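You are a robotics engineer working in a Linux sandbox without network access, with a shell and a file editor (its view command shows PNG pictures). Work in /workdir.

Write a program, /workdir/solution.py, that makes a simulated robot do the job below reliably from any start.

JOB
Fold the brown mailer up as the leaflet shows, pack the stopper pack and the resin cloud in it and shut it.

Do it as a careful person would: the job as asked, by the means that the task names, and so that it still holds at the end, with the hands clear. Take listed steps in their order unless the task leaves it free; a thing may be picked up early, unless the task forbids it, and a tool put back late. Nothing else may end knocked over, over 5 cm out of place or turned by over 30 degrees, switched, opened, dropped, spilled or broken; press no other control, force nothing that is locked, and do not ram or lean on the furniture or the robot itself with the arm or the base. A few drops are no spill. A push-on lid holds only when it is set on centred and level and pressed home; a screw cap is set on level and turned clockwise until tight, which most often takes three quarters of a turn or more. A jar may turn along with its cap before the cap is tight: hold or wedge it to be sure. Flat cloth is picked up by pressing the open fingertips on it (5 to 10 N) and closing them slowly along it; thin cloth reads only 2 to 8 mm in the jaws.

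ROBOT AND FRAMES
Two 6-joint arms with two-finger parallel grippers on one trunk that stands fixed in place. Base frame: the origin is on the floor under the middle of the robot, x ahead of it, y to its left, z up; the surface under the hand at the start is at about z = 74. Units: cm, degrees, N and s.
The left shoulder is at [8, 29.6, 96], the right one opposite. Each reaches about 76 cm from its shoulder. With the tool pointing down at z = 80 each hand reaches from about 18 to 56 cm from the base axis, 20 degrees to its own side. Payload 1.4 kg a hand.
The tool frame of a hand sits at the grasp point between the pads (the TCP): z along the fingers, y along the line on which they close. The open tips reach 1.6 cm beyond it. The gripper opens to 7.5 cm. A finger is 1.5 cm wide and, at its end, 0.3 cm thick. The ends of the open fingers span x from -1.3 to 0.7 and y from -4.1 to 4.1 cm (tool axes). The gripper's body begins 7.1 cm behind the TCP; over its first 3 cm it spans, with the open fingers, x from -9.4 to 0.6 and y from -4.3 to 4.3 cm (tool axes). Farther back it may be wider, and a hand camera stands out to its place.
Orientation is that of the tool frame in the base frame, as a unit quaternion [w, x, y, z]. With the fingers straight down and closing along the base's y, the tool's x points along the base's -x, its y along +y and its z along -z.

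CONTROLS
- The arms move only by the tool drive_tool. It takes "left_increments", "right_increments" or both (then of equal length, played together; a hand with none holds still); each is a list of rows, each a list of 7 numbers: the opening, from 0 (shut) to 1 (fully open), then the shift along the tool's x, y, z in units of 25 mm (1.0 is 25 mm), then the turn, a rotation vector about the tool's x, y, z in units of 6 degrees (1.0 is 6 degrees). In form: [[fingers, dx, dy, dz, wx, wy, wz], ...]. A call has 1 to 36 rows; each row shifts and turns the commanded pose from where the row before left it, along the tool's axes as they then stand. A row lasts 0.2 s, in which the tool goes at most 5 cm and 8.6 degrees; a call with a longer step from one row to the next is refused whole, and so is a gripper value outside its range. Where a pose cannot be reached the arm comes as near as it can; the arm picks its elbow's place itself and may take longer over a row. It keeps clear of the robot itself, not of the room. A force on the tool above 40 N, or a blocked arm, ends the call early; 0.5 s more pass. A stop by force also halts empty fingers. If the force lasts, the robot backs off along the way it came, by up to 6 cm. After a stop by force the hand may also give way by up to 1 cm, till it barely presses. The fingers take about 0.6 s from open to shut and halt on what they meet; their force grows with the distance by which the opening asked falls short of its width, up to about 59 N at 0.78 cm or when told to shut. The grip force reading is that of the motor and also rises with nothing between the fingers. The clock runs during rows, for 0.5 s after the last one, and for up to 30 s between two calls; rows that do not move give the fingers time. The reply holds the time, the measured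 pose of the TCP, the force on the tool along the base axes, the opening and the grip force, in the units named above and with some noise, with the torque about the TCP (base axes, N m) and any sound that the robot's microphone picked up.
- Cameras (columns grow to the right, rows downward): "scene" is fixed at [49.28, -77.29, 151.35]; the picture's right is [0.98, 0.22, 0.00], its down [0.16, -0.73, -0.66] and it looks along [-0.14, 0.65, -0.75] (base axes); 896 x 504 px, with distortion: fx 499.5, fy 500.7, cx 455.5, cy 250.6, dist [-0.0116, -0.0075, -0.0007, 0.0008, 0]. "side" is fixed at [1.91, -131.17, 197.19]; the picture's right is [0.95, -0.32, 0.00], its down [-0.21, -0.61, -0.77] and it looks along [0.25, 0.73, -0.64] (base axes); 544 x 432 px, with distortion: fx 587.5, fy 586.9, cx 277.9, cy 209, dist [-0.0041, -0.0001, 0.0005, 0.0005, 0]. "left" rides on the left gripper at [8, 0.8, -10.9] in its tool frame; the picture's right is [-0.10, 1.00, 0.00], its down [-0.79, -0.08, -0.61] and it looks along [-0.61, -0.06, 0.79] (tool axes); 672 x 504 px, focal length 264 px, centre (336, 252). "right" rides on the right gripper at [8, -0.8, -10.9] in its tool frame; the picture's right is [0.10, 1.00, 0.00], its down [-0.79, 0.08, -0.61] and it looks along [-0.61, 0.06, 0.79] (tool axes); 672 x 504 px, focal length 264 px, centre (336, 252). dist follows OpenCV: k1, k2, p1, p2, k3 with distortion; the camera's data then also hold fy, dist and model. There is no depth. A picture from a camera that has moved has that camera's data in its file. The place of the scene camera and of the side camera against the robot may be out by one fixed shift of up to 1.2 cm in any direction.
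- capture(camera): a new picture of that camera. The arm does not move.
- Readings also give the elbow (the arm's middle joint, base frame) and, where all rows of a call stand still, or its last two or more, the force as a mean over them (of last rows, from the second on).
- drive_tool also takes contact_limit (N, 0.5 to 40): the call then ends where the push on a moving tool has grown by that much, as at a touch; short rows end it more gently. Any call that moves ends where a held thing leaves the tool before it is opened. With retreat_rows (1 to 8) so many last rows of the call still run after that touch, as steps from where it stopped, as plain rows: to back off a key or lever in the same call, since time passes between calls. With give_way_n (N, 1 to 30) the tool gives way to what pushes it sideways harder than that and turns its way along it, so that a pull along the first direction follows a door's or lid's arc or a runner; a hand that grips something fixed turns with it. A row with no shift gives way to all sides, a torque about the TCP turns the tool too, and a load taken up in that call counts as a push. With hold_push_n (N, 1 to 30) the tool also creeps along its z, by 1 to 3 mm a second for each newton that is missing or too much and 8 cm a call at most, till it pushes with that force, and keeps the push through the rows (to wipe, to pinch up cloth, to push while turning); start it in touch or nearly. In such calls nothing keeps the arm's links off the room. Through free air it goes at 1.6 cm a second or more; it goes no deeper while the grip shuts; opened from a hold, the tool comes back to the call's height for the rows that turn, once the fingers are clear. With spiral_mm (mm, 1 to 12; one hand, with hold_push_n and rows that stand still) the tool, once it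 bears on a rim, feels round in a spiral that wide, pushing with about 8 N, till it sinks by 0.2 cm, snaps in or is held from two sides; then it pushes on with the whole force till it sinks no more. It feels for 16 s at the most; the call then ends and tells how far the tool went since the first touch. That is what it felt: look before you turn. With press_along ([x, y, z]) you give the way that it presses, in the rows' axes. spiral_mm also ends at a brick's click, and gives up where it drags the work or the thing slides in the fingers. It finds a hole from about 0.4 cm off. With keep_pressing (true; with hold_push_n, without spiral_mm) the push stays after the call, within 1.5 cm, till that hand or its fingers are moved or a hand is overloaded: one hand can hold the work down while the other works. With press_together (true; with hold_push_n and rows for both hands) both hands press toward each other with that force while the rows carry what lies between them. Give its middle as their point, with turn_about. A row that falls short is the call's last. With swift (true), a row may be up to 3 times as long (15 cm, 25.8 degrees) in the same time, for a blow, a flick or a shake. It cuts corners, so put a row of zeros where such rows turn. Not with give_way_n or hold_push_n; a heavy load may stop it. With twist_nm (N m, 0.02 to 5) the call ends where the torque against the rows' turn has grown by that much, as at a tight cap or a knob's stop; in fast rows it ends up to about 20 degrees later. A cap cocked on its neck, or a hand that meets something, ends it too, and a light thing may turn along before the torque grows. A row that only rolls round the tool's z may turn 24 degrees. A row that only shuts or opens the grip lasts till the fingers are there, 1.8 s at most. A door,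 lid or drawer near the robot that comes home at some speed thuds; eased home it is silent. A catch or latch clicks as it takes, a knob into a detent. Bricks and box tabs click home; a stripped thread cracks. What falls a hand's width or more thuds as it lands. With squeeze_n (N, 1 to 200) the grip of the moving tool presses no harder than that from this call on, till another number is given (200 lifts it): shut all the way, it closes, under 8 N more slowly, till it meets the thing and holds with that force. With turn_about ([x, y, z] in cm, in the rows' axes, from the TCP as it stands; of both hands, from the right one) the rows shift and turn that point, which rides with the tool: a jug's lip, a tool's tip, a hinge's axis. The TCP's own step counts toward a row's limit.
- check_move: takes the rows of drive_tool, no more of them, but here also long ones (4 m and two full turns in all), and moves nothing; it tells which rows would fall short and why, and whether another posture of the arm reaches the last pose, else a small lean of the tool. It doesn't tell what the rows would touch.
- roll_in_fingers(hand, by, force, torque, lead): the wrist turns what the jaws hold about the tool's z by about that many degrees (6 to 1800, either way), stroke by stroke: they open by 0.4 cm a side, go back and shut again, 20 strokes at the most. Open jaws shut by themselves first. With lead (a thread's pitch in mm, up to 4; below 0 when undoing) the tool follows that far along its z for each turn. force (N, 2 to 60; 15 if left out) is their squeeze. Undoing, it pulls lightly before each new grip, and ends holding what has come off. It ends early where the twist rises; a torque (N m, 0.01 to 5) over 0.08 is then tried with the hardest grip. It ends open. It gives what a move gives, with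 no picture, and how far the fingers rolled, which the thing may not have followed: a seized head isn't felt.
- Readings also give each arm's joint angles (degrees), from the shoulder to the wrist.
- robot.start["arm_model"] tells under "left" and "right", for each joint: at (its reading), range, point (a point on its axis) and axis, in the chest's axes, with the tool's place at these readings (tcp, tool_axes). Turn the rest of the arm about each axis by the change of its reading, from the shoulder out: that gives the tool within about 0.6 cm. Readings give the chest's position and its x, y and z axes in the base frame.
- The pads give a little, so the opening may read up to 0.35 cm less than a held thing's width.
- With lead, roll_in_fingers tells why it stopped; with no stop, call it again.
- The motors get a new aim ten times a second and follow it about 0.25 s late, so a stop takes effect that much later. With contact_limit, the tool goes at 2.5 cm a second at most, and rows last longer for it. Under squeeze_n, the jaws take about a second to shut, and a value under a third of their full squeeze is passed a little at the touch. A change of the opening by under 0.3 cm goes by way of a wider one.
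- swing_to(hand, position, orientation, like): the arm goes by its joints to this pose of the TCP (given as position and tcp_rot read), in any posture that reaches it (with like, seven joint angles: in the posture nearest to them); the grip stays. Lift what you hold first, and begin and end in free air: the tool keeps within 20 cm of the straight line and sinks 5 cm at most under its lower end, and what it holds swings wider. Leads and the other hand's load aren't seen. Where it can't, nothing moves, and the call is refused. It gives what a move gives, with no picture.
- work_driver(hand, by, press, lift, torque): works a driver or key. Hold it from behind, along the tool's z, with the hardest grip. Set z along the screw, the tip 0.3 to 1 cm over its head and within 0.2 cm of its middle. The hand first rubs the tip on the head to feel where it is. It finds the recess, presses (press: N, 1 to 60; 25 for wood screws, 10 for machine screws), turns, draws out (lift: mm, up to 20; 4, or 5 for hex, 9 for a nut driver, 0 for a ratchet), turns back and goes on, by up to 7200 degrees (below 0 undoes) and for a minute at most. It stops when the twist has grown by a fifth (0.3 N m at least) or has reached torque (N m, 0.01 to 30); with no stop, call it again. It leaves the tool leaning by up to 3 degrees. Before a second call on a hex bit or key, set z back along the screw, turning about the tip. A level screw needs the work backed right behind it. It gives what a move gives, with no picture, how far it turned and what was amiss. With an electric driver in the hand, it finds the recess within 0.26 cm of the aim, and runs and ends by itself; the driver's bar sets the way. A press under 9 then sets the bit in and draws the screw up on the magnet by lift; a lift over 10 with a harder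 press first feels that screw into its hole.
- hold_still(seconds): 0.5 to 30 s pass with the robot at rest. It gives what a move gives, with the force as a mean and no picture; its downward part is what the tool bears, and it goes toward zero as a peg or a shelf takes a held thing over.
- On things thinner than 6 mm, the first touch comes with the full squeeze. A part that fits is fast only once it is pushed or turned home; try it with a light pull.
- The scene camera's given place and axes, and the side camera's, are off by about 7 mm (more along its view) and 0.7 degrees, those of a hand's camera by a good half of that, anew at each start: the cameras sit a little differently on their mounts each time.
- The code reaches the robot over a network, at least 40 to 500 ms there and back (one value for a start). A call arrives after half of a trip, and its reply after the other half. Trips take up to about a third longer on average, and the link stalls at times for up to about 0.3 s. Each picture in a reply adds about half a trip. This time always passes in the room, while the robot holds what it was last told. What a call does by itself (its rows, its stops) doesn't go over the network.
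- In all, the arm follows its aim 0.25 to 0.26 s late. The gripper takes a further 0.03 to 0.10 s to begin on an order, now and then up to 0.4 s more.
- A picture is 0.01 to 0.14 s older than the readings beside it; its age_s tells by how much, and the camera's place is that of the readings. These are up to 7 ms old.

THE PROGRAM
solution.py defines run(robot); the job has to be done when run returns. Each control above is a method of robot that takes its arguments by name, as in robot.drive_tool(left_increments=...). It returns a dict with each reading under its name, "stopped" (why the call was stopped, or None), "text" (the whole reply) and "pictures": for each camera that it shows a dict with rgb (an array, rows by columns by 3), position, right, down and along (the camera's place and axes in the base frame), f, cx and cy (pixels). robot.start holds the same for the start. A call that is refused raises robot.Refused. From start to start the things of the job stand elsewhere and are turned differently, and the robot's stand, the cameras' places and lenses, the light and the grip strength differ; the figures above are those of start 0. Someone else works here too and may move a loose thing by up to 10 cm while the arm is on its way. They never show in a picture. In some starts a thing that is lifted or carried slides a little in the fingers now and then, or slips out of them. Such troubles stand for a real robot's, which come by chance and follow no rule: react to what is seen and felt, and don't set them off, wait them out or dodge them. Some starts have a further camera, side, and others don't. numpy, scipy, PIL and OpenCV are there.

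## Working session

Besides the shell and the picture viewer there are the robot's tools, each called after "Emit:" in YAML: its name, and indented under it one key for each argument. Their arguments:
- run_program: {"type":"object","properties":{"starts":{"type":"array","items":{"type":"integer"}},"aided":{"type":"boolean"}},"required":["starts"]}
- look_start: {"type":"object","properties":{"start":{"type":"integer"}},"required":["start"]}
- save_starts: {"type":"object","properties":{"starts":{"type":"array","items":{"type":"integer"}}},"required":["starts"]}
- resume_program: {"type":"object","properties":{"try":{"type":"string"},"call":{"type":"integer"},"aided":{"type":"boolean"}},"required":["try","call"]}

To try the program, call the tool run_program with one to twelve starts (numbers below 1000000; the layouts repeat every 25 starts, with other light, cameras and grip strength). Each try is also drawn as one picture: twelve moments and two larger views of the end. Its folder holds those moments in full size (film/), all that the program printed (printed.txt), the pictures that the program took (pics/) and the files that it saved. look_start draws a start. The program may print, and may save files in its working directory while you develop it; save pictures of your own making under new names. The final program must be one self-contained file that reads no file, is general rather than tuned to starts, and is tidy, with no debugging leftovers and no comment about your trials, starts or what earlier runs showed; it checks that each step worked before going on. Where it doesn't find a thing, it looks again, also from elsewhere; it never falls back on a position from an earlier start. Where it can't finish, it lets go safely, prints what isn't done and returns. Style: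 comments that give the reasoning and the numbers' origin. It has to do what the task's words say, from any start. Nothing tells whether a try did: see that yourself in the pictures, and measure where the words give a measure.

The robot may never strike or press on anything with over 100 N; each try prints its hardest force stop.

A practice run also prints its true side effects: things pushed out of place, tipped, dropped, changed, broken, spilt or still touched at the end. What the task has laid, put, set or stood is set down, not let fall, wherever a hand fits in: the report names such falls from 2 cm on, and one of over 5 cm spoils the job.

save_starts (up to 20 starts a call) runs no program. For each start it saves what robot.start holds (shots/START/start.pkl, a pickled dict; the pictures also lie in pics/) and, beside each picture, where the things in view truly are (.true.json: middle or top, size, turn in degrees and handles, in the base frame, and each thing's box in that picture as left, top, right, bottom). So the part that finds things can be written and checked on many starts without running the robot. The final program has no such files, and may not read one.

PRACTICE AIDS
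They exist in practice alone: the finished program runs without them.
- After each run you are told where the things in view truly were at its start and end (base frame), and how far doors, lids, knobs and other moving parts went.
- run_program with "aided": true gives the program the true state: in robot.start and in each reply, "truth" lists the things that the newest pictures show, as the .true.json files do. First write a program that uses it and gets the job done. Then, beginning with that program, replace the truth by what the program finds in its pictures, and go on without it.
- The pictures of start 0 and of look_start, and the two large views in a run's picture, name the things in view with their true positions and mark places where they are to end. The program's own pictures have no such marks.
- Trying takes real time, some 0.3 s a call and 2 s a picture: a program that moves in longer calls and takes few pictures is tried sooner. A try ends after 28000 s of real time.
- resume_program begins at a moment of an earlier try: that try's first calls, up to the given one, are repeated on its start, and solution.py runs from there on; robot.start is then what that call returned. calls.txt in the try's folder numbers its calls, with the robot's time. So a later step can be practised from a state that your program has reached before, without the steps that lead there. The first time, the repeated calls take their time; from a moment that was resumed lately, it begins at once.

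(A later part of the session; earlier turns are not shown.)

Emit:
run_program:
  starts: [2,3,6,8,10,16,19,20,21,22,23,24]
  aided: true

```text
start 2: the program ran to its end; ended at 850 s after 324 calls; force stops 0; side effects: none; picture: runs/080_start2/film.png
truly, at the start (base frame, cm): brown mailer middle [47.2, -2.8, 74.2], turned -55.0 degrees; stopper pack middle [42.5, -36.8, 75.0], turned 175.0 degrees; brown mailer inside top [47.5, -2.6, 74.3], turned -55.0 degrees; resin cloud middle [41.0, 30.4, 74.9], turned -33.0 degrees; brown mailer left inner wall middle [36.3, 12.6, 74.2], turned to -0.0 degrees (shut 90.0, open 0.0); brown mailer left wall top middle [38.3, 9.8, 74.2], turned to -0.0 degrees (shut 90.0, open 0.0); brown mailer left outer wall middle [40.3, 7.0, 74.2], turned to 0.0 degrees (shut 90.0, open 0.0); brown mailer left front ear middle [34.4, 1.3, 74.2], turned to -0.0 degrees (shut 90.0, open 0.0); brown mailer left back ear middle [47.7, 10.7, 74.2], turned to -0.0 degrees (shut 90.0, open 0.0); brown mailer front wall middle [40.5, -7.6, 74.2], turned to -0.0 degrees (shut 90.0, open 0.0); brown mailer left lid wing middle [54.9, 14.8, 74.2], turned to -0.0 degrees (shut 90.0, open 0.0); brown mailer back wall middle [54.0, 2.0, 74.2], turned to -0.0 degrees (shut 90.0, open 0.0); brown mailer right front ear middle [46.7, -16.3, 74.2], turned to -0.0 degrees (shut 90.0, open 0.0); brown mailer lid middle [60.7, 6.7, 74.2], turned to -0.0 degrees (shut 90.0, open 0.0); brown mailer right outer wall middle [54.1, -12.6, 74.2], turned to 0.0 degrees (shut 90.0, open 0.0); brown mailer right wall top middle [56.1, -15.5, 74.2], turned to -0.0 degrees (shut 90.0, open 0.0)
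truly, at the end (base frame, cm): brown mailer middle [49.7, -4.5, 74.1], turned -111.0 degrees; stopper pack middle [49.3, -8.3, 75.3], turned 159.0 degrees; brown mailer inside top [50.1, -4.7, 74.3], turned -111.0 degrees; resin cloud middle [51.4, -2.1, 75.2], turned -21.0 degrees; brown mailer right wall top middle [46.7, -12.5, 80.5], turned to 80.1 degrees (shut 90.0, open 0.0); brown mailer right front ear middle [44.0, -11.5, 77.2], turned to 89.5 degrees (shut 90.0, open 0.0); brown mailer right outer wall middle [46.6, -12.8, 77.3], turned to 89.6 degrees (shut 90.0, open 0.0); brown mailer right inner wall middle [46.9, -12.2, 77.5], turned to 99.2 degrees (shut 90.0, open 0.0); brown mailer right lid wing middle [47.2, -11.8, 77.9], turned to 89.7 degrees (shut 90.0, open 0.0); brown mailer right back ear middle [49.4, -13.5, 77.1], turned to 89.5 degrees (shut 90.0, open 0.0); brown mailer front wall middle [44.8, -2.7, 77.3], turned to 88.4 degrees (shut 90.0, open 0.0); brown mailer tuck flap middle [45.2, -2.8, 77.2], turned to 88.1 degrees (shut 90.0, open 0.0); brown mailer lid middle [49.8, -4.6, 80.2], turned to 91.4 degrees (shut 90.0, open 0.0); round mirror middle [52.5, -43.0, 74.7], turned -90.0 degrees; long gold ray middle [40.9, -55.7, 74.6], turned 93.0 degrees; brown mailer left front ear middle [50.0, 4.5, 77.2], turned to 89.4 degrees (shut 90.0, open 0.0)
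truly, parts that move: brown mailer left inner wall turns from 90 (shut) to 0 (open) degrees: -0 at the start, -0 to 100.9 on the way, 98.5 at the end; brown mailer left wall top turns from 90 (shut) to 0 (open) degrees: -0 at the start, -0.1 to 95.4 on the way, 81.2 at the end; brown mailer left outer wall turns from 90 (shut) to 0 (open) degrees: 0 at the start, 0 to 90.5 on the way, 89.6 at the end; brown mailer left front ear turns from 90 (shut) to 0 (open) degrees: -0 at the start, -8.4 to 152.2 on the way, 89.4 at the end; brown mailer left back ear turns from 90 (shut) to 0 (open) degrees: -0 at the start, -19.1 to 161.1 on the way, 89.5 at the end; brown mailer front wall turns from 90 (shut) to 0 (open) degrees: -0 at the start, -0 to 140.6 on the way, 88.4 at the end; brown mailer left lid wing turns from 90 (shut) to 0 (open) degrees: -0 at the start, -22.9 to 172 on the way, 90.5 at the end; brown mailer back wall turns from 90 (shut) to 0 (open) degrees: -0 at the start, -0.3 to 138.4 on the way, 91.2 at the end

start 3: the program ran to its end; ended at 148 s after 66 calls; force stops 0; side effects: none; picture: runs/080_start3/film.png
truly, at the start (base frame, cm): brown mailer middle [41.8, 30.9, 74.1], turned -25.0 degrees; stopper pack middle [54.5, 6.9, 75.0], turned 42.0 degrees; brown mailer inside top [41.9, 31.3, 74.3], turned -25.0 degrees; resin cloud middle [15.2, 49.8, 74.9], turned -90.0 degrees; brown mailer left inner wall middle [24.7, 39.1, 74.1], turned to -0.0 degrees (shut 90.0, open 0.0); brown mailer left lid wing middle [39.8, 50.1, 74.1], turned to 0.0 degrees (shut 90.0, open 0.0); brown mailer left back ear middle [35.5, 42.9, 74.1], turned to 0.0 degrees (shut 90.0, open 0.0); brown mailer left wall top middle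 [27.8, 37.6, 74.1], turned to -0.0 degrees (shut 90.0, open 0.0); brown mailer left outer wall middle [30.9, 36.1, 74.1], turned to -0.0 degrees (shut 90.0, open 0.0); brown mailer lid middle [48.8, 45.8, 74.1], turned to -0.0 degrees (shut 90.0, open 0.0); brown mailer tuck flap middle [52.2, 52.8, 74.1], turned to -0.0 degrees (shut 90.0, open 0.0); brown mailer left front ear middle [28.5, 28.2, 74.1], turned to -0.0 degrees (shut 90.0, open 0.0); brown mailer back wall middle [45.3, 38.4, 74.1], turned to -0.0 degrees (shut 90.0, open 0.0)
truly, at the end (base frame, cm): brown mailer middle [41.8, 30.9, 74.1], turned -25.0 degrees; stopper pack middle [28.4, 55.7, 75.0], turned 15.0 degrees; brown mailer inside top [41.9, 31.3, 74.3], turned -25.0 degrees; resin cloud middle [15.2, 49.8, 74.9], turned -90.0 degrees; brown mailer left front ear middle [28.5, 28.2, 74.1], turned to -0.0 degrees (shut 90.0, open 0.0); brown mailer left wall top middle [27.8, 37.6, 74.1], turned to -0.0 degrees (shut 90.0, open 0.0); brown mailer left outer wall middle [30.9, 36.1, 74.1], turned to -0.0 degrees (shut 90.0, open 0.0); brown mailer left inner wall middle [24.7, 39.1, 74.1], turned to -0.0 degrees (shut 90.0, open 0.0); brown mailer front wall middle [38.2, 23.5, 74.1], turned to 0.0 degrees (shut 90.0, open 0.0); brown mailer left back ear middle [35.5, 42.9, 74.1], turned to 0.0 degrees (shut 90.0, open 0.0); brown mailer back wall middle [45.3, 38.4, 74.1], turned to -0.0 degrees (shut 90.0, open 0.0); brown mailer right front ear middle [48.0, 18.9, 74.1], turned to -0.0 degrees (shut 90.0, open 0.0); brown mailer left lid wing middle [39.8, 50.1, 74.1], turned to 0.0 degrees (shut 90.0, open 0.0); brown mailer right outer wall middle [52.6, 25.8, 74.1], turned to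 -0.0 degrees (shut 90.0, open 0.0); brown mailer lid middle [48.8, 45.8, 74.1], turned to -0.0 degrees (shut 90.0, open 0.0); brown mailer right back ear middle [55.0, 33.7, 74.1], turned to 0.0 degrees (shut 90.0, open 0.0)
truly, parts that move: brown mailer left inner wall turns from 90 (shut) to 0 (open) degrees: -0 at the start, -0 to -0 on the way, -0 at the end; brown mailer left lid wing turns from 90 (shut) to 0 (open) degrees: 0 at the start, 0 to 0 on the way, 0 at the end; brown mailer left back ear turns from 90 (shut) to 0 (open) degrees: 0 at the start, 0 to 0 on the way, 0 at the end; brown mailer left wall top turns from 90 (shut) to 0 (open) degrees: -0 at the start, -0 to -0 on the way, -0 at the end; brown mailer left outer wall turns from 90 (shut) to 0 (open) degrees: -0 at the start, -0 to -0 on the way, -0 at the end; brown mailer lid turns from 90 (shut) to 0 (open) degrees: -0 at the start, -0 to -0 on the way, -0 at the end; brown mailer tuck flap turns from 90 (shut) to 0 (open) degrees: -0 at the start, -0 to -0 on the way, -0 at the end; brown mailer left front ear turns from 90 (shut) to 0 (open) degrees: -0 at the start, -0 to -0 on the way, -0 at the end

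start 6: the program ran to its end; ended at 864 s after 319 calls; force stops 0; side effects: none; picture: runs/080_start6/film.png
truly, at the start (base frame, cm): brown mailer middle [50.3, 8.0, 74.1], turned -70.0 degrees; stopper pack middle [49.0, -21.1, 75.0], turned -112.0 degrees; brown mailer inside top [50.7, 8.2, 74.3], turned -70.0 degrees; resin cloud middle [52.2, 37.6, 74.9], turned 126.0 degrees; brown mailer left front ear middle [39.0, 15.3, 74.1], turned to -0.0 degrees (shut 90.0, open 0.0); brown mailer left wall top middle [45.0, 22.6, 74.1], turned to -0.0 degrees (shut 90.0, open 0.0); brown mailer left inner wall middle [43.8, 25.8, 74.1], turned to -0.0 degrees (shut 90.0, open 0.0); brown mailer left outer wall middle [46.2, 19.3, 74.1], turned to -0.0 degrees (shut 90.0, open 0.0); brown mailer right front ear middle [46.4, -4.9, 74.1], turned to -0.0 degrees (shut 90.0, open 0.0); brown mailer front wall middle [42.6, 5.2, 74.1], turned to 0.0 degrees (shut 90.0, open 0.0); brown mailer left back ear middle [54.3, 20.9, 74.1], turned to 0.0 degrees (shut 90.0, open 0.0); brown mailer right outer wall middle [54.4, -3.2, 74.1], turned to -0.0 degrees (shut 90.0, open 0.0); brown mailer right wall top middle [55.6, -6.5, 74.1], turned to -0.0 degrees (shut 90.0, open 0.0); brown mailer right inner wall middle [56.8, -9.7, 74.1], turned to -0.0 degrees (shut 90.0, open 0.0); brown mailer back wall middle [58.1, 10.9, 74.1], turned to -0.0 degrees (shut 90.0, open 0.0); brown mailer left lid wing middle [62.3, 23.1, 74.1], turned to 0.0 degrees (shut 90.0, open 0.0)
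truly, at the end (base frame, cm): brown mailer middle [47.4, 1.7, 74.1], turned -76.0 degrees; stopper pack middle [48.7, -1.9, 75.3], turned -169.0 degrees; brown mailer inside top [47.8, 1.8, 74.3], turned -76.0 degrees; resin cloud middle [47.3, 4.5, 75.2], turned -168.0 degrees; brown mailer left wall top middle [45.4, 10.0, 80.5], turned to 79.6 degrees (shut 90.0, open 0.0); brown mailer left front ear middle [42.6, 9.3, 77.2], turned to 89.5 degrees (shut 90.0, open 0.0); brown mailer left outer wall middle [45.3, 10.3, 77.3], turned to 89.6 degrees (shut 90.0, open 0.0); brown mailer left inner wall middle [45.5, 9.6, 77.5], turned to 99.7 degrees (shut 90.0, open 0.0); brown mailer left lid wing middle [45.8, 9.2, 77.9], turned to 90.7 degrees (shut 90.0, open 0.0); brown mailer left back ear middle [48.2, 10.6, 77.1], turned to 89.5 degrees (shut 90.0, open 0.0); long gold ray middle [40.9, -50.7, 74.6], turned 93.0 degrees; brown mailer right front ear middle [46.6, -7.3, 77.2], turned to 89.5 degrees (shut 90.0, open 0.0); brown mailer right wall top middle [49.4, -6.6, 80.5], turned to 80.4 degrees (shut 90.0, open 0.0); brown mailer front wall middle [42.4, 0.5, 77.3], turned to 89.1 degrees (shut 90.0, open 0.0); brown mailer tuck flap middle [42.7, 0.5, 77.2], turned to 88.2 degrees (shut 90.0, open 0.0); brown mailer lid middle [47.4, 1.7, 80.2], turned to 91.4 degrees (shut 90.0, open 0.0)
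truly, parts that move: brown mailer left front ear turns from 90 (shut) to 0 (open) degrees: -0 at the start, -8.1 to 157.4 on the way, 89.5 at the end; brown mailer left wall top turns from 90 (shut) to 0 (open) degrees: -0 at the start, -0.5 to 93.9 on the way, 79.6 at the end; brown mailer left inner wall turns from 90 (shut) to 0 (open) degrees: -0 at the start, -0 to 108.1 on the way, 99.7 at the end; brown mailer left outer wall turns from 90 (shut) to 0 (open) degrees: -0 at the start, -0.3 to 90.4 on the way, 89.6 at the end; brown mailer right front ear turns from 90 (shut) to 0 (open) degrees: -0 at the start, -8.1 to 163.1 on the way, 89.5 at the end; brown mailer front wall turns from 90 (shut) to 0 (open) degrees: 0 at the start, 0 to 140.4 on the way, 89.1 at the end; brown mailer left back ear turns from 90 (shut) to 0 (open) degrees: 0 at the start, -18.1 to 158.2 on the way, 89.5 at the end; brown mailer right outer wall turns from 90 (shut) to 0 (open) degrees: -0 at the start, -1 to 90.5 on the way, 89.6 at the end

start 8: the program ran to its end; ended at 988 s after 364 calls; force stops 0; side effects: none; picture: runs/080_start8/film.png
truly, at the start (base frame, cm): brown mailer middle [45.1, 5.1, 74.2], turned -112.0 degrees; stopper pack middle [35.2, -32.7, 75.0], turned 92.0 degrees; brown mailer inside top [45.5, 4.9, 74.3], turned -112.0 degrees; resin cloud middle [44.9, 32.4, 74.9], turned 169.0 degrees; brown mailer right front ear middle [33.5, -1.8, 74.2], turned to -0.0 degrees (shut 90.0, open 0.0); brown mailer right inner wall middle [38.0, -12.4, 74.2], turned to -0.0 degrees (shut 90.0, open 0.0); brown mailer right wall top middle [39.3, -9.3, 74.2], turned to -0.0 degrees (shut 90.0, open 0.0); brown mailer right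 outer wall middle [40.6, -6.0, 74.2], turned to 0.0 degrees (shut 90.0, open 0.0); brown mailer front wall middle [37.4, 8.2, 74.2], turned to -0.0 degrees (shut 90.0, open 0.0); brown mailer left front ear middle [41.6, 18.1, 74.2], turned to -0.0 degrees (shut 90.0, open 0.0); brown mailer right back ear middle [48.6, -8.0, 74.2], turned to -0.0 degrees (shut 90.0, open 0.0); brown mailer left outer wall middle [49.6, 16.2, 74.2], turned to 0.0 degrees (shut 90.0, open 0.0); brown mailer left wall top middle [51.0, 19.4, 74.2], turned to -0.0 degrees (shut 90.0, open 0.0); brown mailer left inner wall middle [52.2, 22.6, 74.2], turned to -0.0 degrees (shut 90.0, open 0.0); brown mailer back wall middle [52.8, 1.9, 74.2], turned to -0.0 degrees (shut 90.0, open 0.0); brown mailer left back ear middle [56.7, 12.0, 74.2], turned to -0.0 degrees (shut 90.0, open 0.0)
truly, at the end (base frame, cm): brown mailer middle [46.6, -1.7, 74.1], turned -104.0 degrees; stopper pack middle [45.8, -5.6, 75.3], turned 163.0 degrees; brown mailer inside top [47.0, -1.8, 74.3], turned -104.0 degrees; brown mailer right wall top middle [44.6, -10.0, 80.5], turned to 79.9 degrees (shut 90.0, open 0.0); brown mailer right front ear middle [41.7, -9.3, 77.2], turned to 89.5 degrees (shut 90.0, open 0.0); brown mailer right outer wall middle [44.5, -10.3, 77.3], turned to 89.6 degrees (shut 90.0, open 0.0); brown mailer right inner wall middle [44.7, -9.6, 77.5], turned to 99.4 degrees (shut 90.0, open 0.0); brown mailer right lid wing middle [44.9, -9.2, 77.9], turned to 90.9 degrees (shut 90.0, open 0.0); brown mailer right back ear middle [47.3, -10.6, 77.1], turned to 89.5 degrees (shut 90.0, open 0.0); brown mailer left front ear middle [45.8, 7.3, 77.2], turned to 89.5 degrees (shut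 90.0, open 0.0); brown mailer left wall top middle [48.6, 6.6, 80.5], turned to 79.2 degrees (shut 90.0, open 0.0); brown mailer front wall middle [41.5, -0.5, 77.3], turned to 89.1 degrees (shut 90.0, open 0.0); round mirror middle [47.5, -48.0, 74.7], turned -90.0 degrees; brown mailer tuck flap middle [41.8, -0.5, 77.2], turned to 88.2 degrees (shut 90.0, open 0.0); brown mailer lid middle [46.6, -1.7, 80.2], turned to 91.4 degrees (shut 90.0, open 0.0); brown mailer left outer wall middle [48.7, 6.9, 77.3], turned to 89.7 degrees (shut 90.0, open 0.0)
truly, parts that move: brown mailer right front ear turns from 90 (shut) to 0 (open) degrees: -0 at the start, -8.6 to 158.1 on the way, 89.5 at the end; brown mailer right inner wall turns from 90 (shut) to 0 (open) degrees: -0 at the start, -0 to 102.9 on the way, 99.4 at the end; brown mailer right wall top turns from 90 (shut) to 0 (open) degrees: -0 at the start, -0 to 98.3 on the way, 79.9 at the end; brown mailer right outer wall turns from 90 (shut) to 0 (open) degrees: 0 at the start, -0.1 to 90.5 on the way, 89.6 at the end; brown mailer front wall turns from 90 (shut) to 0 (open) degrees: -0 at the start, -0 to 140.7 on the way, 89.1 at the end; brown mailer left front ear turns from 90 (shut) to 0 (open) degrees: -0 at the start, -8.6 to 161 on the way, 89.5 at the end; brown mailer right back ear turns from 90 (shut) to 0 (open) degrees: -0 at the start, -5.2 to 154.9 on the way, 89.5 at the end; brown mailer left outer wall turns from 90 (shut) to 0 (open) degrees: 0 at the start, -0.1 to 90.4 on the way, 89.7 at the end

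start 10: the program ran to its end; ended at 1065 s after 355 calls; force stops 0; side effects: none; picture: runs/080_start10/film.png
truly, at the start (base frame, cm): brown mailer middle [48.6, -1.1, 74.1], turned -63.0 degrees; stopper pack middle [50.2, -27.7, 75.0], turned -59.0 degrees; brown mailer inside top [48.9, -0.9, 74.3], turned -63.0 degrees; resin cloud middle [40.6, 32.6, 74.9], turned -148.0 degrees; brown mailer left front ear middle [36.4, 4.7, 74.1], turned to -0.0 degrees (shut 90.0, open 0.0); brown mailer left inner wall middle [39.9, 15.6, 74.1], turned to -0.0 degrees (shut 90.0, open 0.0); brown mailer left wall top middle [41.5, 12.6, 74.1], turned to -0.0 degrees (shut 90.0, open 0.0); brown mailer left outer wall middle [43.1, 9.5, 74.1], turned to -0.0 degrees (shut 90.0, open 0.0); brown mailer front wall middle [41.2, -4.9, 74.1], turned to 0.0 degrees (shut 90.0, open 0.0); brown mailer left back ear middle [50.9, 12.2, 74.1], turned to 0.0 degrees (shut 90.0, open 0.0); long gold ray middle [40.9, -60.7, 74.6], turned 93.0 degrees; long gold ray middle [46.1, -60.7, 74.6], turned 88.0 degrees; round mirror middle [52.5, -48.0, 74.7], turned -90.0 degrees; brown mailer back wall middle [55.9, 2.7, 74.1], turned to -0.0 degrees (shut 90.0, open 0.0); brown mailer left lid wing middle [58.6, 15.3, 74.1], turned to 0.0 degrees (shut 90.0, open 0.0); long gold ray middle [51.0, -60.7, 74.6], turned 91.0 degrees
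truly, at the end (base frame, cm): brown mailer middle [48.6, -2.5, 74.1], turned -107.0 degrees; stopper pack middle [47.9, -6.3, 75.3], turned -20.0 degrees; brown mailer inside top [49.0, -2.6, 74.3], turned -107.0 degrees; resin cloud middle [49.7, 0.9, 75.2], turned 166.0 degrees; brown mailer right wall top middle [46.1, -10.7, 80.5], turned to 80.0 degrees (shut 90.0, open 0.0); brown mailer right front ear middle [43.3, -9.8, 77.2], turned to 89.5 degrees (shut 90.0, open 0.0); brown mailer right outer wall middle [46.0, -11.0, 77.3], turned to 89.6 degrees (shut 90.0, open 0.0); brown mailer right inner wall middle [46.2, -10.3, 77.5], turned to 99.2 degrees (shut 90.0, open 0.0); brown mailer right lid wing middle [46.5, -9.9, 77.9], turned to 91.7 degrees (shut 90.0, open 0.0); brown mailer right back ear middle [48.8, -11.5, 77.1], turned to 89.5 degrees (shut 90.0, open 0.0); brown mailer front wall middle [43.7, -1.0, 77.3], turned to 89.1 degrees (shut 90.0, open 0.0); brown mailer tuck flap middle [44.0, -1.1, 77.2], turned to 88.2 degrees (shut 90.0, open 0.0); brown mailer lid middle [48.7, -2.5, 80.2], turned to 91.4 degrees (shut 90.0, open 0.0); brown mailer left front ear middle [48.3, 6.5, 77.2], turned to 89.4 degrees (shut 90.0, open 0.0); brown mailer left wall top middle [51.1, 5.6, 80.5], turned to 81.6 degrees (shut 90.0, open 0.0); brown mailer left outer wall middle [51.2, 5.9, 77.3], turned to 89.6 degrees (shut 90.0, open 0.0)
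truly, parts that move: brown mailer left front ear turns from 90 (shut) to 0 (open) degrees: -0 at the start, -12.6 to 154.1 on the way, 89.4 at the end; brown mailer left inner wall turns from 90 (shut) to 0 (open) degrees: -0 at the start, -0 to 101.3 on the way, 97.9 at the end; brown mailer left wall top turns from 90 (shut) to 0 (open) degrees: -0 at the start, -0.1 to 97.9 on the way, 81.6 at the end; brown mailer left outer wall turns from 90 (shut) to 0 (open) degrees: -0 at the start, -0 to 90.5 on the way, 89.6 at the end; brown mailer front wall turns from 90 (shut) to 0 (open) degrees: 0 at the start, 0 to 142.5 on the way, 89.1 at the end; brown mailer left back ear turns from 90 (shut) to 0 (open) degrees: 0 at the start, -19 to 158.4 on the way, 89.4 at the end; brown mailer back wall turns from 90 (shut) to 0 (open) degrees: -0 at the start, -0.1 to 139 on the way, 91.2 at the end; brown mailer left lid wing turns from 90 (shut) to 0 (open) degrees: 0 at the start, -34.1 to 163.5 on the way, 91.1 at the end

start 16: the program ran to its end; ended at 857 s after 318 calls; force stops 0; side effects: none; picture: runs/080_start16/film.png
truly, at the start (base frame, cm): brown mailer middle [45.2, 15.1, 74.1], turned -121.0 degrees; stopper pack middle [41.5, -23.1, 75.0], turned 38.0 degrees; brown mailer inside top [45.5, 14.9, 74.3], turned -121.0 degrees; resin cloud middle [60.4, 48.5, 74.9], turned 44.0 degrees; brown mailer right inner wall middle [35.4, -1.1, 74.1], turned to -0.0 degrees (shut 90.0, open 0.0); brown mailer right wall top middle [37.2, 1.8, 74.1], turned to -0.0 degrees (shut 90.0, open 0.0); brown mailer right outer wall middle [39.0, 4.8, 74.1], turned to -0.0 degrees (shut 90.0, open 0.0); brown mailer right front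 ear middle [32.6, 10.1, 74.1], turned to -0.0 degrees (shut 90.0, open 0.0); brown mailer right back ear middle [46.6, 1.7, 74.1], turned to 0.0 degrees (shut 90.0, open 0.0); brown mailer front wall middle [38.1, 19.4, 74.1], turned to 0.0 degrees (shut 90.0, open 0.0); brown mailer right lid wing middle [54.1, -1.9, 74.1], turned to 0.0 degrees (shut 90.0, open 0.0); brown mailer back wall middle [52.3, 10.8, 74.1], turned to -0.0 degrees (shut 90.0, open 0.0); brown mailer lid middle [59.3, 6.6, 74.1], turned to -0.0 degrees (shut 90.0, open 0.0); brown mailer left front ear middle [43.7, 28.5, 74.1], turned to -0.0 degrees (shut 90.0, open 0.0); brown mailer left outer wall middle [51.3, 25.4, 74.1], turned to -0.0 degrees (shut 90.0, open 0.0); brown mailer left back ear middle [57.7, 20.1, 74.1], turned to 0.0 degrees (shut 90.0, open 0.0)
truly, at the end (base frame, cm): brown mailer middle [49.8, 4.3, 74.1], turned -70.0 degrees; stopper pack middle [51.4, 1.0, 75.3], turned 18.0 degrees; brown mailer inside top [50.2, 4.4, 74.3], turned -70.0 degrees; resin cloud middle [49.4, 7.1, 75.2], turned 19.0 degrees; brown mailer left wall top middle [47.0, 12.3, 80.5], turned to 80.8 degrees (shut 90.0, open 0.0); brown mailer left outer wall middle [46.9, 12.6, 77.3], turned to 89.6 degrees (shut 90.0, open 0.0); brown mailer left inner wall middle [47.1, 12.0, 77.5], turned to 98.5 degrees (shut 90.0, open 0.0); long gold ray middle [40.9, -45.7, 74.6], turned 93.0 degrees; brown mailer left lid wing middle [47.4, 11.6, 77.9], turned to 89.8 degrees (shut 90.0, open 0.0); brown mailer left back ear middle [49.6, 13.3, 77.1], turned to 89.5 degrees (shut 90.0, open 0.0); long gold ray middle [46.1, -45.7, 74.6], turned 88.0 degrees; round mirror middle [52.5, -33.0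, 74.7], turned -90.0 degrees; brown mailer front wall middle [44.9, 2.6, 77.3], turned to 89.1 degrees (shut 90.0, open 0.0); brown mailer tuck flap middle [45.2, 2.7, 77.2], turned to 88.2 degrees (shut 90.0, open 0.0); brown mailer lid middle [49.8, 4.3, 80.2], turned to 91.4 degrees (shut 90.0, open 0.0); long gold ray middle [51.0, -45.7, 74.6], turned 91.0 degrees
truly, parts that move: brown mailer right inner wall turns from 90 (shut) to 0 (open) degrees: -0 at the start, -0 to 98.6 on the way, 97.4 at the end; brown mailer right wall top turns from 90 (shut) to 0 (open) degrees: -0 at the start, -0.2 to 98.8 on the way, 81.9 at the end; brown mailer right outer wall turns from 90 (shut) to 0 (open) degrees: -0 at the start, -0.8 to 90.5 on the way, 89.6 at the end; brown mailer right front ear turns from 90 (shut) to 0 (open) degrees: -0 at the start, -9 to 164.7 on the way, 89.5 at the end; brown mailer right back ear turns from 90 (shut) to 0 (open) degrees: 0 at the start, -4.9 to 156.7 on the way, 89.4 at the end; brown mailer front wall turns from 90 (shut) to 0 (open) degrees: 0 at the start, 0 to 140.8 on the way, 89.1 at the end; brown mailer right lid wing turns from 90 (shut) to 0 (open) degrees: 0 at the start, 0 to 171.3 on the way, 90.2 at the end; brown mailer back wall turns from 90 (shut) to 0 (open) degrees: -0 at the start, -0.3 to 138 on the way, 91.2 at the end

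start 19: the program ran to its end; ended at 1105 s after 430 calls; force stops 0; side effects: none; picture: runs/080_start19/film.png
truly, at the start (base frame, cm): brown mailer middle [42.9, 29.2, 74.2], turned -4.0 degrees; stopper pack middle [65.5, 14.4, 75.0], turned 109.0 degrees; brown mailer inside top [42.9, 29.6, 74.3], turned -4.0 degrees; resin cloud middle [19.7, 52.7, 74.9], turned -164.0 degrees; brown mailer left wall top middle [27.5, 30.4, 74.2], turned to -0.0 degrees (shut 90.0, open 0.0); brown mailer left inner wall middle [24.1, 30.7, 74.2], turned to -0.0 degrees (shut 90.0, open 0.0); brown mailer left back ear middle [32.8, 38.2, 74.2], turned to -0.0 degrees (shut 90.0, open 0.0); brown mailer left outer wall middle [30.9, 30.1, 74.2], turned to -0.0 degrees (shut 90.0, open 0.0); brown mailer left lid wing middle [34.2, 46.4, 74.2], turned to -0.0 degrees (shut 90.0, open 0.0); brown mailer left front ear middle [31.6, 21.9, 74.2], turned to -0.0 degrees (shut 90.0, open 0.0); brown mailer back wall middle [43.5, 37.5, 74.2], turned to -0.1 degrees (shut 90.0, open 0.0); brown mailer lid middle [44.1, 45.6, 74.2], turned to 0.0 degrees (shut 90.0, open 0.0); brown mailer front wall middle [42.3, 21.0, 74.2], turned to -0.0 degrees (shut 90.0, open 0.0); brown mailer tuck flap middle [44.7, 53.4, 74.2], turned to 0.0 degrees (shut 90.0, open 0.0); brown mailer right back ear middle [54.2, 36.6, 74.2], turned to -0.0 degrees (shut 90.0, open 0.0); brown mailer right outer wall middle [54.9, 28.3, 74.2], turned to -0.0 degrees (shut 90.0, open 0.0)
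truly, at the end (base frame, cm): brown mailer middle [55.7, 16.4, 74.1], turned -55.0 degrees; stopper pack middle [54.8, 18.1, 75.3], turned -136.0 degrees; brown mailer inside top [56.0, 16.7, 74.3], turned -55.0 degrees; resin cloud middle [58.3, 13.3, 75.2], turned -162.0 degrees; brown mailer left wall top middle [50.8, 23.4, 80.5], turned to 78.8 degrees (shut 90.0, open 0.0); brown mailer left front ear middle [48.4, 21.7, 77.2], turned to 89.5 degrees (shut 90.0, open 0.0); brown mailer left outer wall middle [50.7, 23.7, 77.3], turned to 89.7 degrees (shut 90.0, open 0.0); brown mailer left inner wall middle [51.1, 23.1, 77.5], turned to 100.4 degrees (shut 90.0, open 0.0); brown mailer left lid wing middle [51.5, 22.8, 77.9], turned to 91.6 degrees (shut 90.0, open 0.0); brown mailer left back ear middle [53.2, 25.0, 77.1], turned to 89.5 degrees (shut 90.0, open 0.0); brown mailer front wall middle [51.4, 13.5, 77.3], turned to 89.1 degrees (shut 90.0, open 0.0); brown mailer tuck flap middle [51.7, 13.6, 77.2], turned to 88.1 degrees (shut 90.0, open 0.0); brown mailer lid middle [55.7, 16.4, 80.2], turned to 91.5 degrees (shut 90.0, open 0.0); brown mailer back wall middle [59.9, 19.3, 77.3], turned to 91.2 degrees (shut 90.0, open 0.0); brown mailer right wall top middle [60.6, 9.4, 80.5], turned to 81.5 degrees (shut 90.0, open 0.0); brown mailer right front ear middle [58.1, 7.8, 77.2], turned to 89.5 degrees (shut 90.0, open 0.0)
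truly, parts that move: brown mailer left wall top turns from 90 (shut) to 0 (open) degrees: -0 at the start, -0 to 93.3 on the way, 78.8 at the end; brown mailer left inner wall turns from 90 (shut) to 0 (open) degrees: -0 at the start, -0 to 102.6 on the way, 100.4 at the end; brown mailer left back ear turns from 90 (shut) to 0 (open) degrees: -0 at the start, -17.9 to 160.1 on the way, 89.5 at the end; brown mailer left outer wall turns from 90 (shut) to 0 (open) degrees: -0 at the start, -0.3 to 90.4 on the way, 89.7 at the end; brown mailer left lid wing turns from 90 (shut) to 0 (open) degrees: -0 at the start, -0 to 172 on the way, 91.6 at the end; brown mailer left front ear turns from 90 (shut) to 0 (open) degrees: -0 at the start, -8.4 to 166.7 on the way, 89.5 at the end; brown mailer back wall turns from 90 (shut) to 0 (open) degrees: -0.1 at the start, -0.6 to 141.6 on the way, 91.2 at the end; brown mailer lid turns from 90 (shut) to 0 (open) degrees: 0 at the start, -8.8 to 91.5 on the way, 91.5 at the end

start 20: the program ran to its end; ended at 156 s after 77 calls; force stops 0; side effects: none; picture: runs/080_start20/film.png
truly, at the start (base frame, cm): brown mailer middle [32.9, 18.0, 74.1], turned -38.0 degrees; stopper pack middle [53.7, -5.9, 75.0], turned 179.0 degrees; brown mailer inside top [33.1, 18.3, 74.3], turned -38.0 degrees; resin cloud middle [19.7, 46.2, 74.9], turned -151.0 degrees; brown mailer left lid wing middle [35.2, 37.1, 74.1], turned to 0.0 degrees (shut 90.0, open 0.0); brown mailer left back ear middle [29.5, 31.1, 74.1], turned to 0.0 degrees (shut 90.0, open 0.0); brown mailer lid middle [43.1, 30.9, 74.1], turned to -0.0 degrees (shut 90.0, open 0.0); brown mailer tuck flap middle [47.9, 37.0, 74.1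], turned to -0.0 degrees (shut 90.0, open 0.0); brown mailer back wall middle [38.1, 24.6, 74.1], turned to -0.0 degrees (shut 90.0, open 0.0); brown mailer left outer wall middle [23.5, 25.5, 74.1], turned to -0.0 degrees (shut 90.0, open 0.0); brown mailer left wall top middle [20.7, 27.6, 74.1], turned to -0.0 degrees (shut 90.0, open 0.0); brown mailer left inner wall middle [18.1, 29.7, 74.1], turned to -0.0 degrees (shut 90.0, open 0.0); brown mailer right lid wing middle [50.9, 24.7, 74.1], turned to 0.0 degrees (shut 90.0, open 0.0); brown mailer right back ear middle [46.4, 17.8, 74.1], turned to 0.0 degrees (shut 90.0, open 0.0); brown mailer left front ear middle [19.4, 18.3, 74.1], turned to -0.0 degrees (shut 90.0, open 0.0); brown mailer front wall middle [27.8, 11.5, 74.1], turned to -0.0 degrees (shut 90.0, open 0.0)
truly, at the end (base frame, cm): brown mailer middle [32.9, 18.0, 74.1], turned -38.0 degrees; stopper pack middle [62.5, -15.4, 75.0], turned -166.0 degrees; brown mailer inside top [33.1, 18.3, 74.3], turned -38.0 degrees; resin cloud middle [19.7, 46.2, 74.9], turned -151.0 degrees; brown mailer left outer wall middle [23.5, 25.5, 74.1], turned to -0.0 degrees (shut 90.0, open 0.0); brown mailer left wall top middle [20.7, 27.6, 74.1], turned to -0.0 degrees (shut 90.0, open 0.0); brown mailer left back ear middle [29.5, 31.1, 74.1], turned to 0.0 degrees (shut 90.0, open 0.0); brown mailer left inner wall middle [18.1, 29.7, 74.1], turned to -0.0 degrees (shut 90.0, open 0.0); brown mailer left front ear middle [19.4, 18.3, 74.1], turned to -0.0 degrees (shut 90.0, open 0.0); brown mailer back wall middle [38.1, 24.6, 74.1], turned to -0.0 degrees (shut 90.0, open 0.0); brown mailer left lid wing middle [35.2, 37.1, 74.1], turned to 0.0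 degrees (shut 90.0, open 0.0); brown mailer front wall middle [27.8, 11.5, 74.1], turned to -0.0 degrees (shut 90.0, open 0.0); brown mailer lid middle [43.1, 30.9, 74.1], turned to -0.0 degrees (shut 90.0, open 0.0); brown mailer right back ear middle [46.4, 17.8, 74.1], turned to 0.0 degrees (shut 90.0, open 0.0); brown mailer right outer wall middle [42.3, 10.6, 74.1], turned to -0.0 degrees (shut 90.0, open 0.0); brown mailer tuck flap middle [47.9, 37.0, 74.1], turned to -0.0 degrees (shut 90.0, open 0.0)
truly, parts that move: brown mailer left lid wing turns from 90 (shut) to 0 (open) degrees: 0 at the start, 0 to 0 on the way, 0 at the end; brown mailer left back ear turns from 90 (shut) to 0 (open) degrees: 0 at the start, 0 to 0 on the way, 0 at the end; brown mailer lid turns from 90 (shut) to 0 (open) degrees: -0 at the start, -0 to -0 on the way, -0 at the end; brown mailer tuck flap turns from 90 (shut) to 0 (open) degrees: -0 at the start, -0 to -0 on the way, -0 at the end; brown mailer back wall turns from 90 (shut) to 0 (open) degrees: -0 at the start, -0 to -0 on the way, -0 at the end; brown mailer left outer wall turns from 90 (shut) to 0 (open) degrees: -0 at the start, -0 to -0 on the way, -0 at the end; brown mailer left wall top turns from 90 (shut) to 0 (open) degrees: -0 at the start, -0 to -0 on the way, -0 at the end; brown mailer left inner wall turns from 90 (shut) to 0 (open) degrees: -0 at the start, -0 to -0 on the way, -0 at the end

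start 21: the program ran to its end; ended at 964 s after 308 calls; force stops 0; side effects: none; picture: runs/080_start21/film.png
truly, at the start (base frame, cm): brown mailer middle [40.1, 4.3, 74.2], turned -50.0 degrees; stopper pack middle [41.6, -21.7, 75.0], turned 73.0 degrees; brown mailer inside top [40.4, 4.6, 74.3], turned -50.0 degrees; resin cloud middle [53.6, 41.6, 74.9], turned 175.0 degrees; brown mailer front wall middle [33.7, -1.0, 74.2], turned to -0.0 degrees (shut 90.0, open 0.0); brown mailer right front ear middle [40.7, -9.2, 74.2], turned to -0.0 degrees (shut 90.0, open 0.0); brown mailer right outer wall middle [47.8, -4.9, 74.2], turned to -0.0 degrees (shut 90.0, open 0.0); brown mailer left front ear middle [27.0, 7.4, 74.2], turned to -0.0 degrees (shut 90.0, open 0.0); brown mailer right wall top middle [50.0, -7.6, 74.2], turned to -0.0 degrees (shut 90.0, open 0.0); brown mailer left inner wall middle [28.1, 18.9, 74.2], turned to -0.0 degrees (shut 90.0, open 0.0); brown mailer left wall top middle [30.2, 16.2, 74.2], turned to -0.0 degrees (shut 90.0, open 0.0); brown mailer right inner wall middle [52.1, -10.2, 74.2], turned to -0.0 degrees (shut 90.0, open 0.0); brown mailer left back ear middle [39.5, 17.8, 74.2], turned to -0.0 degrees (shut 90.0, open 0.0); brown mailer left outer wall middle [32.5, 13.6, 74.2], turned to -0.0 degrees (shut 90.0, open 0.0); brown mailer left lid wing middle [46.4, 22.5, 74.2], turned to -0.0 degrees (shut 90.0, open 0.0); brown mailer right back ear middle [53.2, 1.2, 74.2], turned to -0.0 degrees (shut 90.0, open 0.0)
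truly, at the end (base frame, cm): brown mailer middle [45.5, 4.5, 74.1], turned -101.0 degrees; stopper pack middle [45.6, 0.8, 75.3], turned -13.0 degrees; brown mailer inside top [45.9, 4.4, 74.3], turned -101.0 degrees; resin cloud middle [46.9, 7.4, 75.2], turned 170.0 degrees; brown mailer left front ear middle [44.3, 13.4, 77.2], turned to 89.5 degrees (shut 90.0, open 0.0); brown mailer left wall top middle [47.2, 12.8, 80.5], turned to 80.0 degrees (shut 90.0, open 0.0); brown mailer left outer wall middle [47.2, 13.2, 77.3], turned to 89.6 degrees (shut 90.0, open 0.0); brown mailer left inner wall middle [47.1, 12.5, 77.5], turned to 99.3 degrees (shut 90.0, open 0.0); brown mailer left lid wing middle [47.1, 11.9, 77.9], turned to 91.9 degrees (shut 90.0, open 0.0); brown mailer front wall middle [40.4, 5.5, 77.3], turned to 89.1 degrees (shut 90.0, open 0.0); brown mailer tuck flap middle [40.7, 5.4, 77.2], turned to 88.2 degrees (shut 90.0, open 0.0); brown mailer right wall top middle [43.8, -3.9, 80.5], turned to 80.5 degrees (shut 90.0, open 0.0); brown mailer lid middle [45.5, 4.5, 80.2], turned to 91.4 degrees (shut 90.0, open 0.0); round mirror middle [47.5, -43.0, 74.7], turned -90.0 degrees; brown mailer right front ear middle [40.9, -3.3, 77.2], turned to 89.5 degrees (shut 90.0, open 0.0); brown mailer left back ear middle [49.9, 12.3, 77.1], turned to 89.5 degrees (shut 90.0, open 0.0)
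truly, parts that move: brown mailer front wall turns from 90 (shut) to 0 (open) degrees: -0 at the start, -0 to 140.6 on the way, 89.1 at the end; brown mailer right front ear turns from 90 (shut) to 0 (open) degrees: -0 at the start, -8.5 to 160.5 on the way, 89.5 at the end; brown mailer right outer wall turns from 90 (shut) to 0 (open) degrees: -0 at the start, -0.3 to 90.4 on the way, 89.6 at the end; brown mailer left front ear turns from 90 (shut) to 0 (open) degrees: -0 at the start, -8.5 to 157.9 on the way, 89.5 at the end; brown mailer right wall top turns from 90 (shut) to 0 (open) degrees: -0 at the start, -0.1 to 97.8 on the way, 80.5 at the end; brown mailer left inner wall turns from 90 (shut) to 0 (open) degrees: -0 at the start, -0 to 100.9 on the way, 99.3 at the end; brown mailer left wall top turns from 90 (shut) to 0 (open) degrees: -0 at the start, -0 to 96.1 on the way, 80 at the end; brown mailer right inner wall turns from 90 (shut) to 0 (open) degrees: -0 at the start, -0 to 107.9 on the way, 98.7 at the end

start 22: the program ran to its end; ended at 815 s after 307 calls; force stops 0; side effects: none; picture: runs/080_start22/film.png
truly, at the start (base frame, cm): brown mailer middle [45.3, 4.6, 74.2], turned -45.0 degrees; stopper pack middle [49.6, -30.2, 75.0], turned 129.0 degrees; brown mailer inside top [45.6, 4.9, 74.3], turned -45.0 degrees; resin cloud middle [42.6, 32.5, 74.9], turned -140.0 degrees; brown mailer left wall top middle [34.3, 15.4, 74.2], turned to -0.0 degrees (shut 90.0, open 0.0); brown mailer left inner wall middle [31.9, 17.8, 74.2], turned to -0.0 degrees (shut 90.0, open 0.0); brown mailer left outer wall middle [36.8, 13.0, 74.2], turned to 0.0 degrees (shut 90.0, open 0.0); brown mailer left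 back ear middle [43.4, 17.9, 74.2], turned to -0.0 degrees (shut 90.0, open 0.0); brown mailer front wall middle [39.5, -1.3, 74.2], turned to -0.0 degrees (shut 90.0, open 0.0); brown mailer left front ear middle [32.0, 6.3, 74.2], turned to -0.0 degrees (shut 90.0, open 0.0); brown mailer right front ear middle [47.3, -8.8, 74.2], turned to -0.0 degrees (shut 90.0, open 0.0); brown mailer left lid wing middle [49.8, 23.3, 74.2], turned to -0.0 degrees (shut 90.0, open 0.0); brown mailer back wall middle [51.2, 10.5, 74.2], turned to 0.0 degrees (shut 90.0, open 0.0); brown mailer lid middle [56.9, 16.3, 74.2], turned to -0.0 degrees (shut 90.0, open 0.0); brown mailer right outer wall middle [53.9, -3.9, 74.2], turned to 0.0 degrees (shut 90.0, open 0.0); brown mailer right wall top middle [56.4, -6.3, 74.2], turned to -0.0 degrees (shut 90.0, open 0.0)
truly, at the end (base frame, cm): brown mailer middle [46.2, 2.1, 74.1], turned -109.0 degrees; stopper pack middle [45.6, -1.5, 75.3], turned 159.0 degrees; brown mailer inside top [46.6, 1.9, 74.3], turned -109.0 degrees; resin cloud middle [47.8, 5.3, 75.2], turned 166.0 degrees; brown mailer right wall top middle [43.4, -6.0, 80.5], turned to 79.2 degrees (shut 90.0, open 0.0); brown mailer left front ear middle [46.2, 11.1, 77.2], turned to 89.5 degrees (shut 90.0, open 0.0); brown mailer right front ear middle [40.6, -5.0, 77.2], turned to 89.5 degrees (shut 90.0, open 0.0); brown mailer right outer wall middle [43.3, -6.3, 77.3], turned to 89.7 degrees (shut 90.0, open 0.0); brown mailer left wall top middle [49.0, 10.1, 80.5], turned to 80.3 degrees (shut 90.0, open 0.0); brown mailer right inner wall middle [43.5, -5.6, 77.5], turned to 100.1 degrees (shut 90.0, open 0.0); brown mailer right lid wing middle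 [43.8, -5.2, 77.9], turned to 90.0 degrees (shut 90.0, open 0.0); brown mailer front wall middle [41.3, 3.8, 77.3], turned to 89.1 degrees (shut 90.0, open 0.0); round mirror middle [47.5, -43.0, 74.7], turned -90.0 degrees; brown mailer tuck flap middle [41.6, 3.7, 77.2], turned to 88.2 degrees (shut 90.0, open 0.0); brown mailer right back ear middle [46.1, -6.9, 77.1], turned to 89.5 degrees (shut 90.0, open 0.0); brown mailer left outer wall middle [49.1, 10.4, 77.3], turned to 89.6 degrees (shut 90.0, open 0.0)
truly, parts that move: brown mailer left wall top turns from 90 (shut) to 0 (open) degrees: -0 at the start, -0.1 to 97.4 on the way, 80.3 at the end; brown mailer left inner wall turns from 90 (shut) to 0 (open) degrees: -0 at the start, -0.1 to 102.2 on the way, 99.3 at the end; brown mailer left outer wall turns from 90 (shut) to 0 (open) degrees: 0 at the start, -0.1 to 90.4 on the way, 89.6 at the end; brown mailer left back ear turns from 90 (shut) to 0 (open) degrees: -0 at the start, -16.8 to 156.7 on the way, 89.4 at the end; brown mailer front wall turns from 90 (shut) to 0 (open) degrees: -0 at the start, -0 to 141.5 on the way, 89.1 at the end; brown mailer left front ear turns from 90 (shut) to 0 (open) degrees: -0 at the start, -10.4 to 158.9 on the way, 89.5 at the end; brown mailer right front ear turns from 90 (shut) to 0 (open) degrees: -0 at the start, -10.4 to 157.8 on the way, 89.5 at the end; brown mailer left lid wing turns from 90 (shut) to 0 (open) degrees: -0 at the start, -20.8 to 172 on the way, 91.4 at the end

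start 23: the program ran to its end; ended at 1075 s after 369 calls; force stops 0; side effects: none; picture: runs/080_start23/film.png
truly, at the start (base frame, cm): brown mailer middle [35.9, -6.6, 74.1], turned -93.0 degrees; stopper pack middle [43.8, -29.9, 75.0], turned 86.0 degrees; brown mailer inside top [36.3, -6.6, 74.3], turned -93.0 degrees; resin cloud middle [40.7, 27.0, 74.9], turned -55.0 degrees; brown mailer left front ear middle [28.3, 4.6, 74.1], turned to -0.0 degrees (shut 90.0, open 0.0); brown mailer left wall top middle [36.7, 8.9, 74.1], turned to -0.0 degrees (shut 90.0, open 0.0); brown mailer left outer wall middle [36.5, 5.4, 74.1], turned to -0.0 degrees (shut 90.0, open 0.0); brown mailer left inner wall middle [36.9, 12.3, 74.1], turned to -0.0 degrees (shut 90.0, open 0.0); brown mailer right front ear middle [27.3, -16.9, 74.1], turned to -0.0 degrees (shut 90.0, open 0.0); brown mailer right outer wall middle [35.3, -18.5, 74.1], turned to -0.0 degrees (shut 90.0, open 0.0); brown mailer right wall top middle [35.2, -22.0, 74.1], turned to -0.0 degrees (shut 90.0, open 0.0); brown mailer front wall middle [27.7, -6.1, 74.1], turned to 0.0 degrees (shut 90.0, open 0.0); brown mailer right inner wall middle [35.0, -25.4, 74.1], turned to -0.0 degrees (shut 90.0, open 0.0); brown mailer right back ear middle [43.5, -17.7, 74.1], turned to 0.0 degrees (shut 90.0, open 0.0); brown mailer left back ear middle [44.6, 3.8, 74.1], turned to 0.0 degrees (shut 90.0, open 0.0); brown mailer back wall middle [44.2, -7.0, 74.1], turned to -0.0 degrees (shut 90.0, open 0.0)
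truly, at the end (base frame, cm): brown mailer middle [47.9, -2.5, 74.1], turned -104.0 degrees; stopper pack middle [47.6, -6.5, 75.3], turned -17.0 degrees; brown mailer inside top [48.3, -2.6, 74.3], turned -104.0 degrees; resin cloud middle [49.1, 0.4, 75.2], turned -12.0 degrees; brown mailer right wall top middle [45.8, -10.7, 80.5], turned to 78.4 degrees (shut 90.0, open 0.0); brown mailer right front ear middle [43.0, -10.0, 77.2], turned to 89.5 degrees (shut 90.0, open 0.0); brown mailer right outer wall middle [45.7, -11.1, 77.3], turned to 89.7 degrees (shut 90.0, open 0.0); brown mailer right inner wall middle [45.9, -10.4, 77.5], turned to 100.8 degrees (shut 90.0, open 0.0); brown mailer right lid wing middle [46.2, -9.9, 77.9], turned to 91.8 degrees (shut 90.0, open 0.0); round mirror middle [42.5, -48.0, 74.7], turned -90.0 degrees; brown mailer right back ear middle [48.6, -11.4, 77.1], turned to 89.5 degrees (shut 90.0, open 0.0); brown mailer left front ear middle [47.1, 6.5, 77.2], turned to 89.5 degrees (shut 90.0, open 0.0); brown mailer left wall top middle [49.9, 5.8, 80.5], turned to 79.3 degrees (shut 90.0, open 0.0); brown mailer front wall middle [42.8, -1.2, 77.3], turned to 89.1 degrees (shut 90.0, open 0.0); brown mailer tuck flap middle [43.1, -1.3, 77.2], turned to 88.2 degrees (shut 90.0, open 0.0); brown mailer lid middle [47.9, -2.5, 80.2], turned to 91.4 degrees (shut 90.0, open 0.0)
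truly, parts that move: brown mailer left front ear turns from 90 (shut) to 0 (open) degrees: -0 at the start, -8.7 to 156.9 on the way, 89.5 at the end; brown mailer left wall top turns from 90 (shut) to 0 (open) degrees: -0 at the start, -0.6 to 96.1 on the way, 79.3 at the end; brown mailer left outer wall turns from 90 (shut) to 0 (open) degrees: -0 at the start, -0.2 to 90.5 on the way, 89.6 at the end; brown mailer left inner wall turns from 90 (shut) to 0 (open) degrees: -0 at the start, -0 to 102.4 on the way, 100.1 at the end; brown mailer right front ear turns from 90 (shut) to 0 (open) degrees: -0 at the start, -8.7 to 158.1 on the way, 89.5 at the end; brown mailer right outer wall turns from 90 (shut) to 0 (open) degrees: -0 at the start, -0.8 to 90.4 on the way, 89.7 at the end; brown mailer right wall top turns from 90 (shut) to 0 (open) degrees: -0 at the start, -0.1 to 89.5 on the way, 78.4 at the end; brown mailer front wall turns from 90 (shut) to 0 (open) degrees: 0 at the start, 0 to 140.7 on the way, 89.1 at the end

start 24: the program ran to its end; ended at 965 s after 363 calls; force stops 0; side effects: none; picture: runs/080_start24/film.png
truly, at the start (base frame, cm): brown mailer middle [33.3, 36.8, 74.2], turned -135.0 degrees; stopper pack middle [47.8, 4.0, 75.0], turned -137.0 degrees; brown mailer inside top [33.6, 36.6, 74.3], turned -135.0 degrees; resin cloud middle [14.7, 56.0, 74.9], turned 50.0 degrees; brown mailer right lid wing middle [37.7, 18.1, 74.2], turned to -0.0 degrees (shut 90.0, open 0.0); brown mailer right back ear middle [31.4, 23.5, 74.2], turned to -0.0 degrees (shut 90.0, open 0.0); brown mailer right inner wall middle [19.9, 23.6, 74.2], turned to -0.0 degrees (shut 90.0, open 0.0); brown mailer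 left front ear middle [35.2, 50.2, 74.2], turned to -0.0 degrees (shut 90.0, open 0.0); brown mailer front wall middle [27.5, 42.7, 74.2], turned to -0.0 degrees (shut 90.0, open 0.0); brown mailer right wall top middle [22.3, 26.0, 74.2], turned to -0.0 degrees (shut 90.0, open 0.0); brown mailer right outer wall middle [24.8, 28.4, 74.2], turned to 0.0 degrees (shut 90.0, open 0.0); brown mailer lid middle [44.9, 25.2, 74.2], turned to -0.0 degrees (shut 90.0, open 0.0); brown mailer tuck flap middle [50.3, 19.6, 74.1], turned to 0.0 degrees (shut 90.0, open 0.0); brown mailer right front ear middle [19.9, 35.1, 74.2], turned to -0.0 degrees (shut 90.0, open 0.0); brown mailer back wall middle [39.1, 30.9, 74.2], turned to -0.0 degrees (shut 90.0, open 0.0); brown mailer left outer wall middle [41.8, 45.3, 74.2], turned to 0.0 degrees (shut 90.0, open 0.0)
truly, at the end (base frame, cm): brown mailer middle [48.4, 3.9, 74.1], turned -69.0 degrees; stopper pack middle [47.7, 7.3, 75.3], turned -159.0 degrees; brown mailer inside top [48.8, 4.0, 74.3], turned -69.0 degrees; brown mailer left wall top middle [45.3, 11.8, 80.5], turned to 79.9 degrees (shut 90.0, open 0.0); brown mailer left front ear middle [42.5, 10.7, 77.2], turned to 89.4 degrees (shut 90.0, open 0.0); brown mailer left outer wall middle [45.2, 12.1, 77.3], turned to 89.6 degrees (shut 90.0, open 0.0); brown mailer left lid wing middle [45.6, 11.1, 78.2], turned to 89.7 degrees (shut 90.0, open 0.0); brown mailer left inner wall middle [45.4, 11.5, 77.5], turned to 99.4 degrees (shut 90.0, open 0.0); brown mailer left back ear middle [47.9, 12.8, 77.1], turned to 89.5 degrees (shut 90.0, open 0.0); brown mailer tuck flap middle [43.8, 2.1, 77.7], turned to 90.9 degrees (shut 90.0, open 0.0); brown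 mailer lid middle [48.4, 3.9, 80.5], turned to 88.6 degrees (shut 90.0, open 0.0); brown mailer front wall middle [43.5, 2.0, 77.3], turned to 87.9 degrees (shut 90.0, open 0.0); brown mailer right wall top middle [51.5, -4.1, 80.5], turned to 80.5 degrees (shut 90.0, open 0.0); brown mailer right lid wing middle [51.2, -3.3, 78.2], turned to 89.9 degrees (shut 90.0, open 0.0); brown mailer right outer wall middle [51.6, -4.4, 77.3], turned to 89.6 degrees (shut 90.0, open 0.0); brown mailer right inner wall middle [51.3, -3.7, 77.5], turned to 98.7 degrees (shut 90.0, open 0.0)
truly, parts that move: brown mailer right lid wing turns from 90 (shut) to 0 (open) degrees: -0 at the start, -26.3 to 172 on the way, 89.9 at the end; brown mailer right back ear turns from 90 (shut) to 0 (open) degrees: -0 at the start, -17 to 160.3 on the way, 89.4 at the end; brown mailer right inner wall turns from 90 (shut) to 0 (open) degrees: -0 at the start, -0 to 103.2 on the way, 98.7 at the end; brown mailer left front ear turns from 90 (shut) to 0 (open) degrees: -0 at the start, -10 to 163.1 on the way, 89.4 at the end; brown mailer front wall turns from 90 (shut) to 0 (open) degrees: -0 at the start, -0 to 141.3 on the way, 87.9 at the end; brown mailer right wall top turns from 90 (shut) to 0 (open) degrees: -0 at the start, -0.4 to 99.2 on the way, 80.5 at the end; brown mailer right outer wall turns from 90 (shut) to 0 (open) degrees: 0 at the start, -0.1 to 90.5 on the way, 89.6 at the end; brown mailer lid turns from 90 (shut) to 0 (open) degrees: -0 at the start, -1.5 to 91.5 on the way, 88.6 at the end
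```

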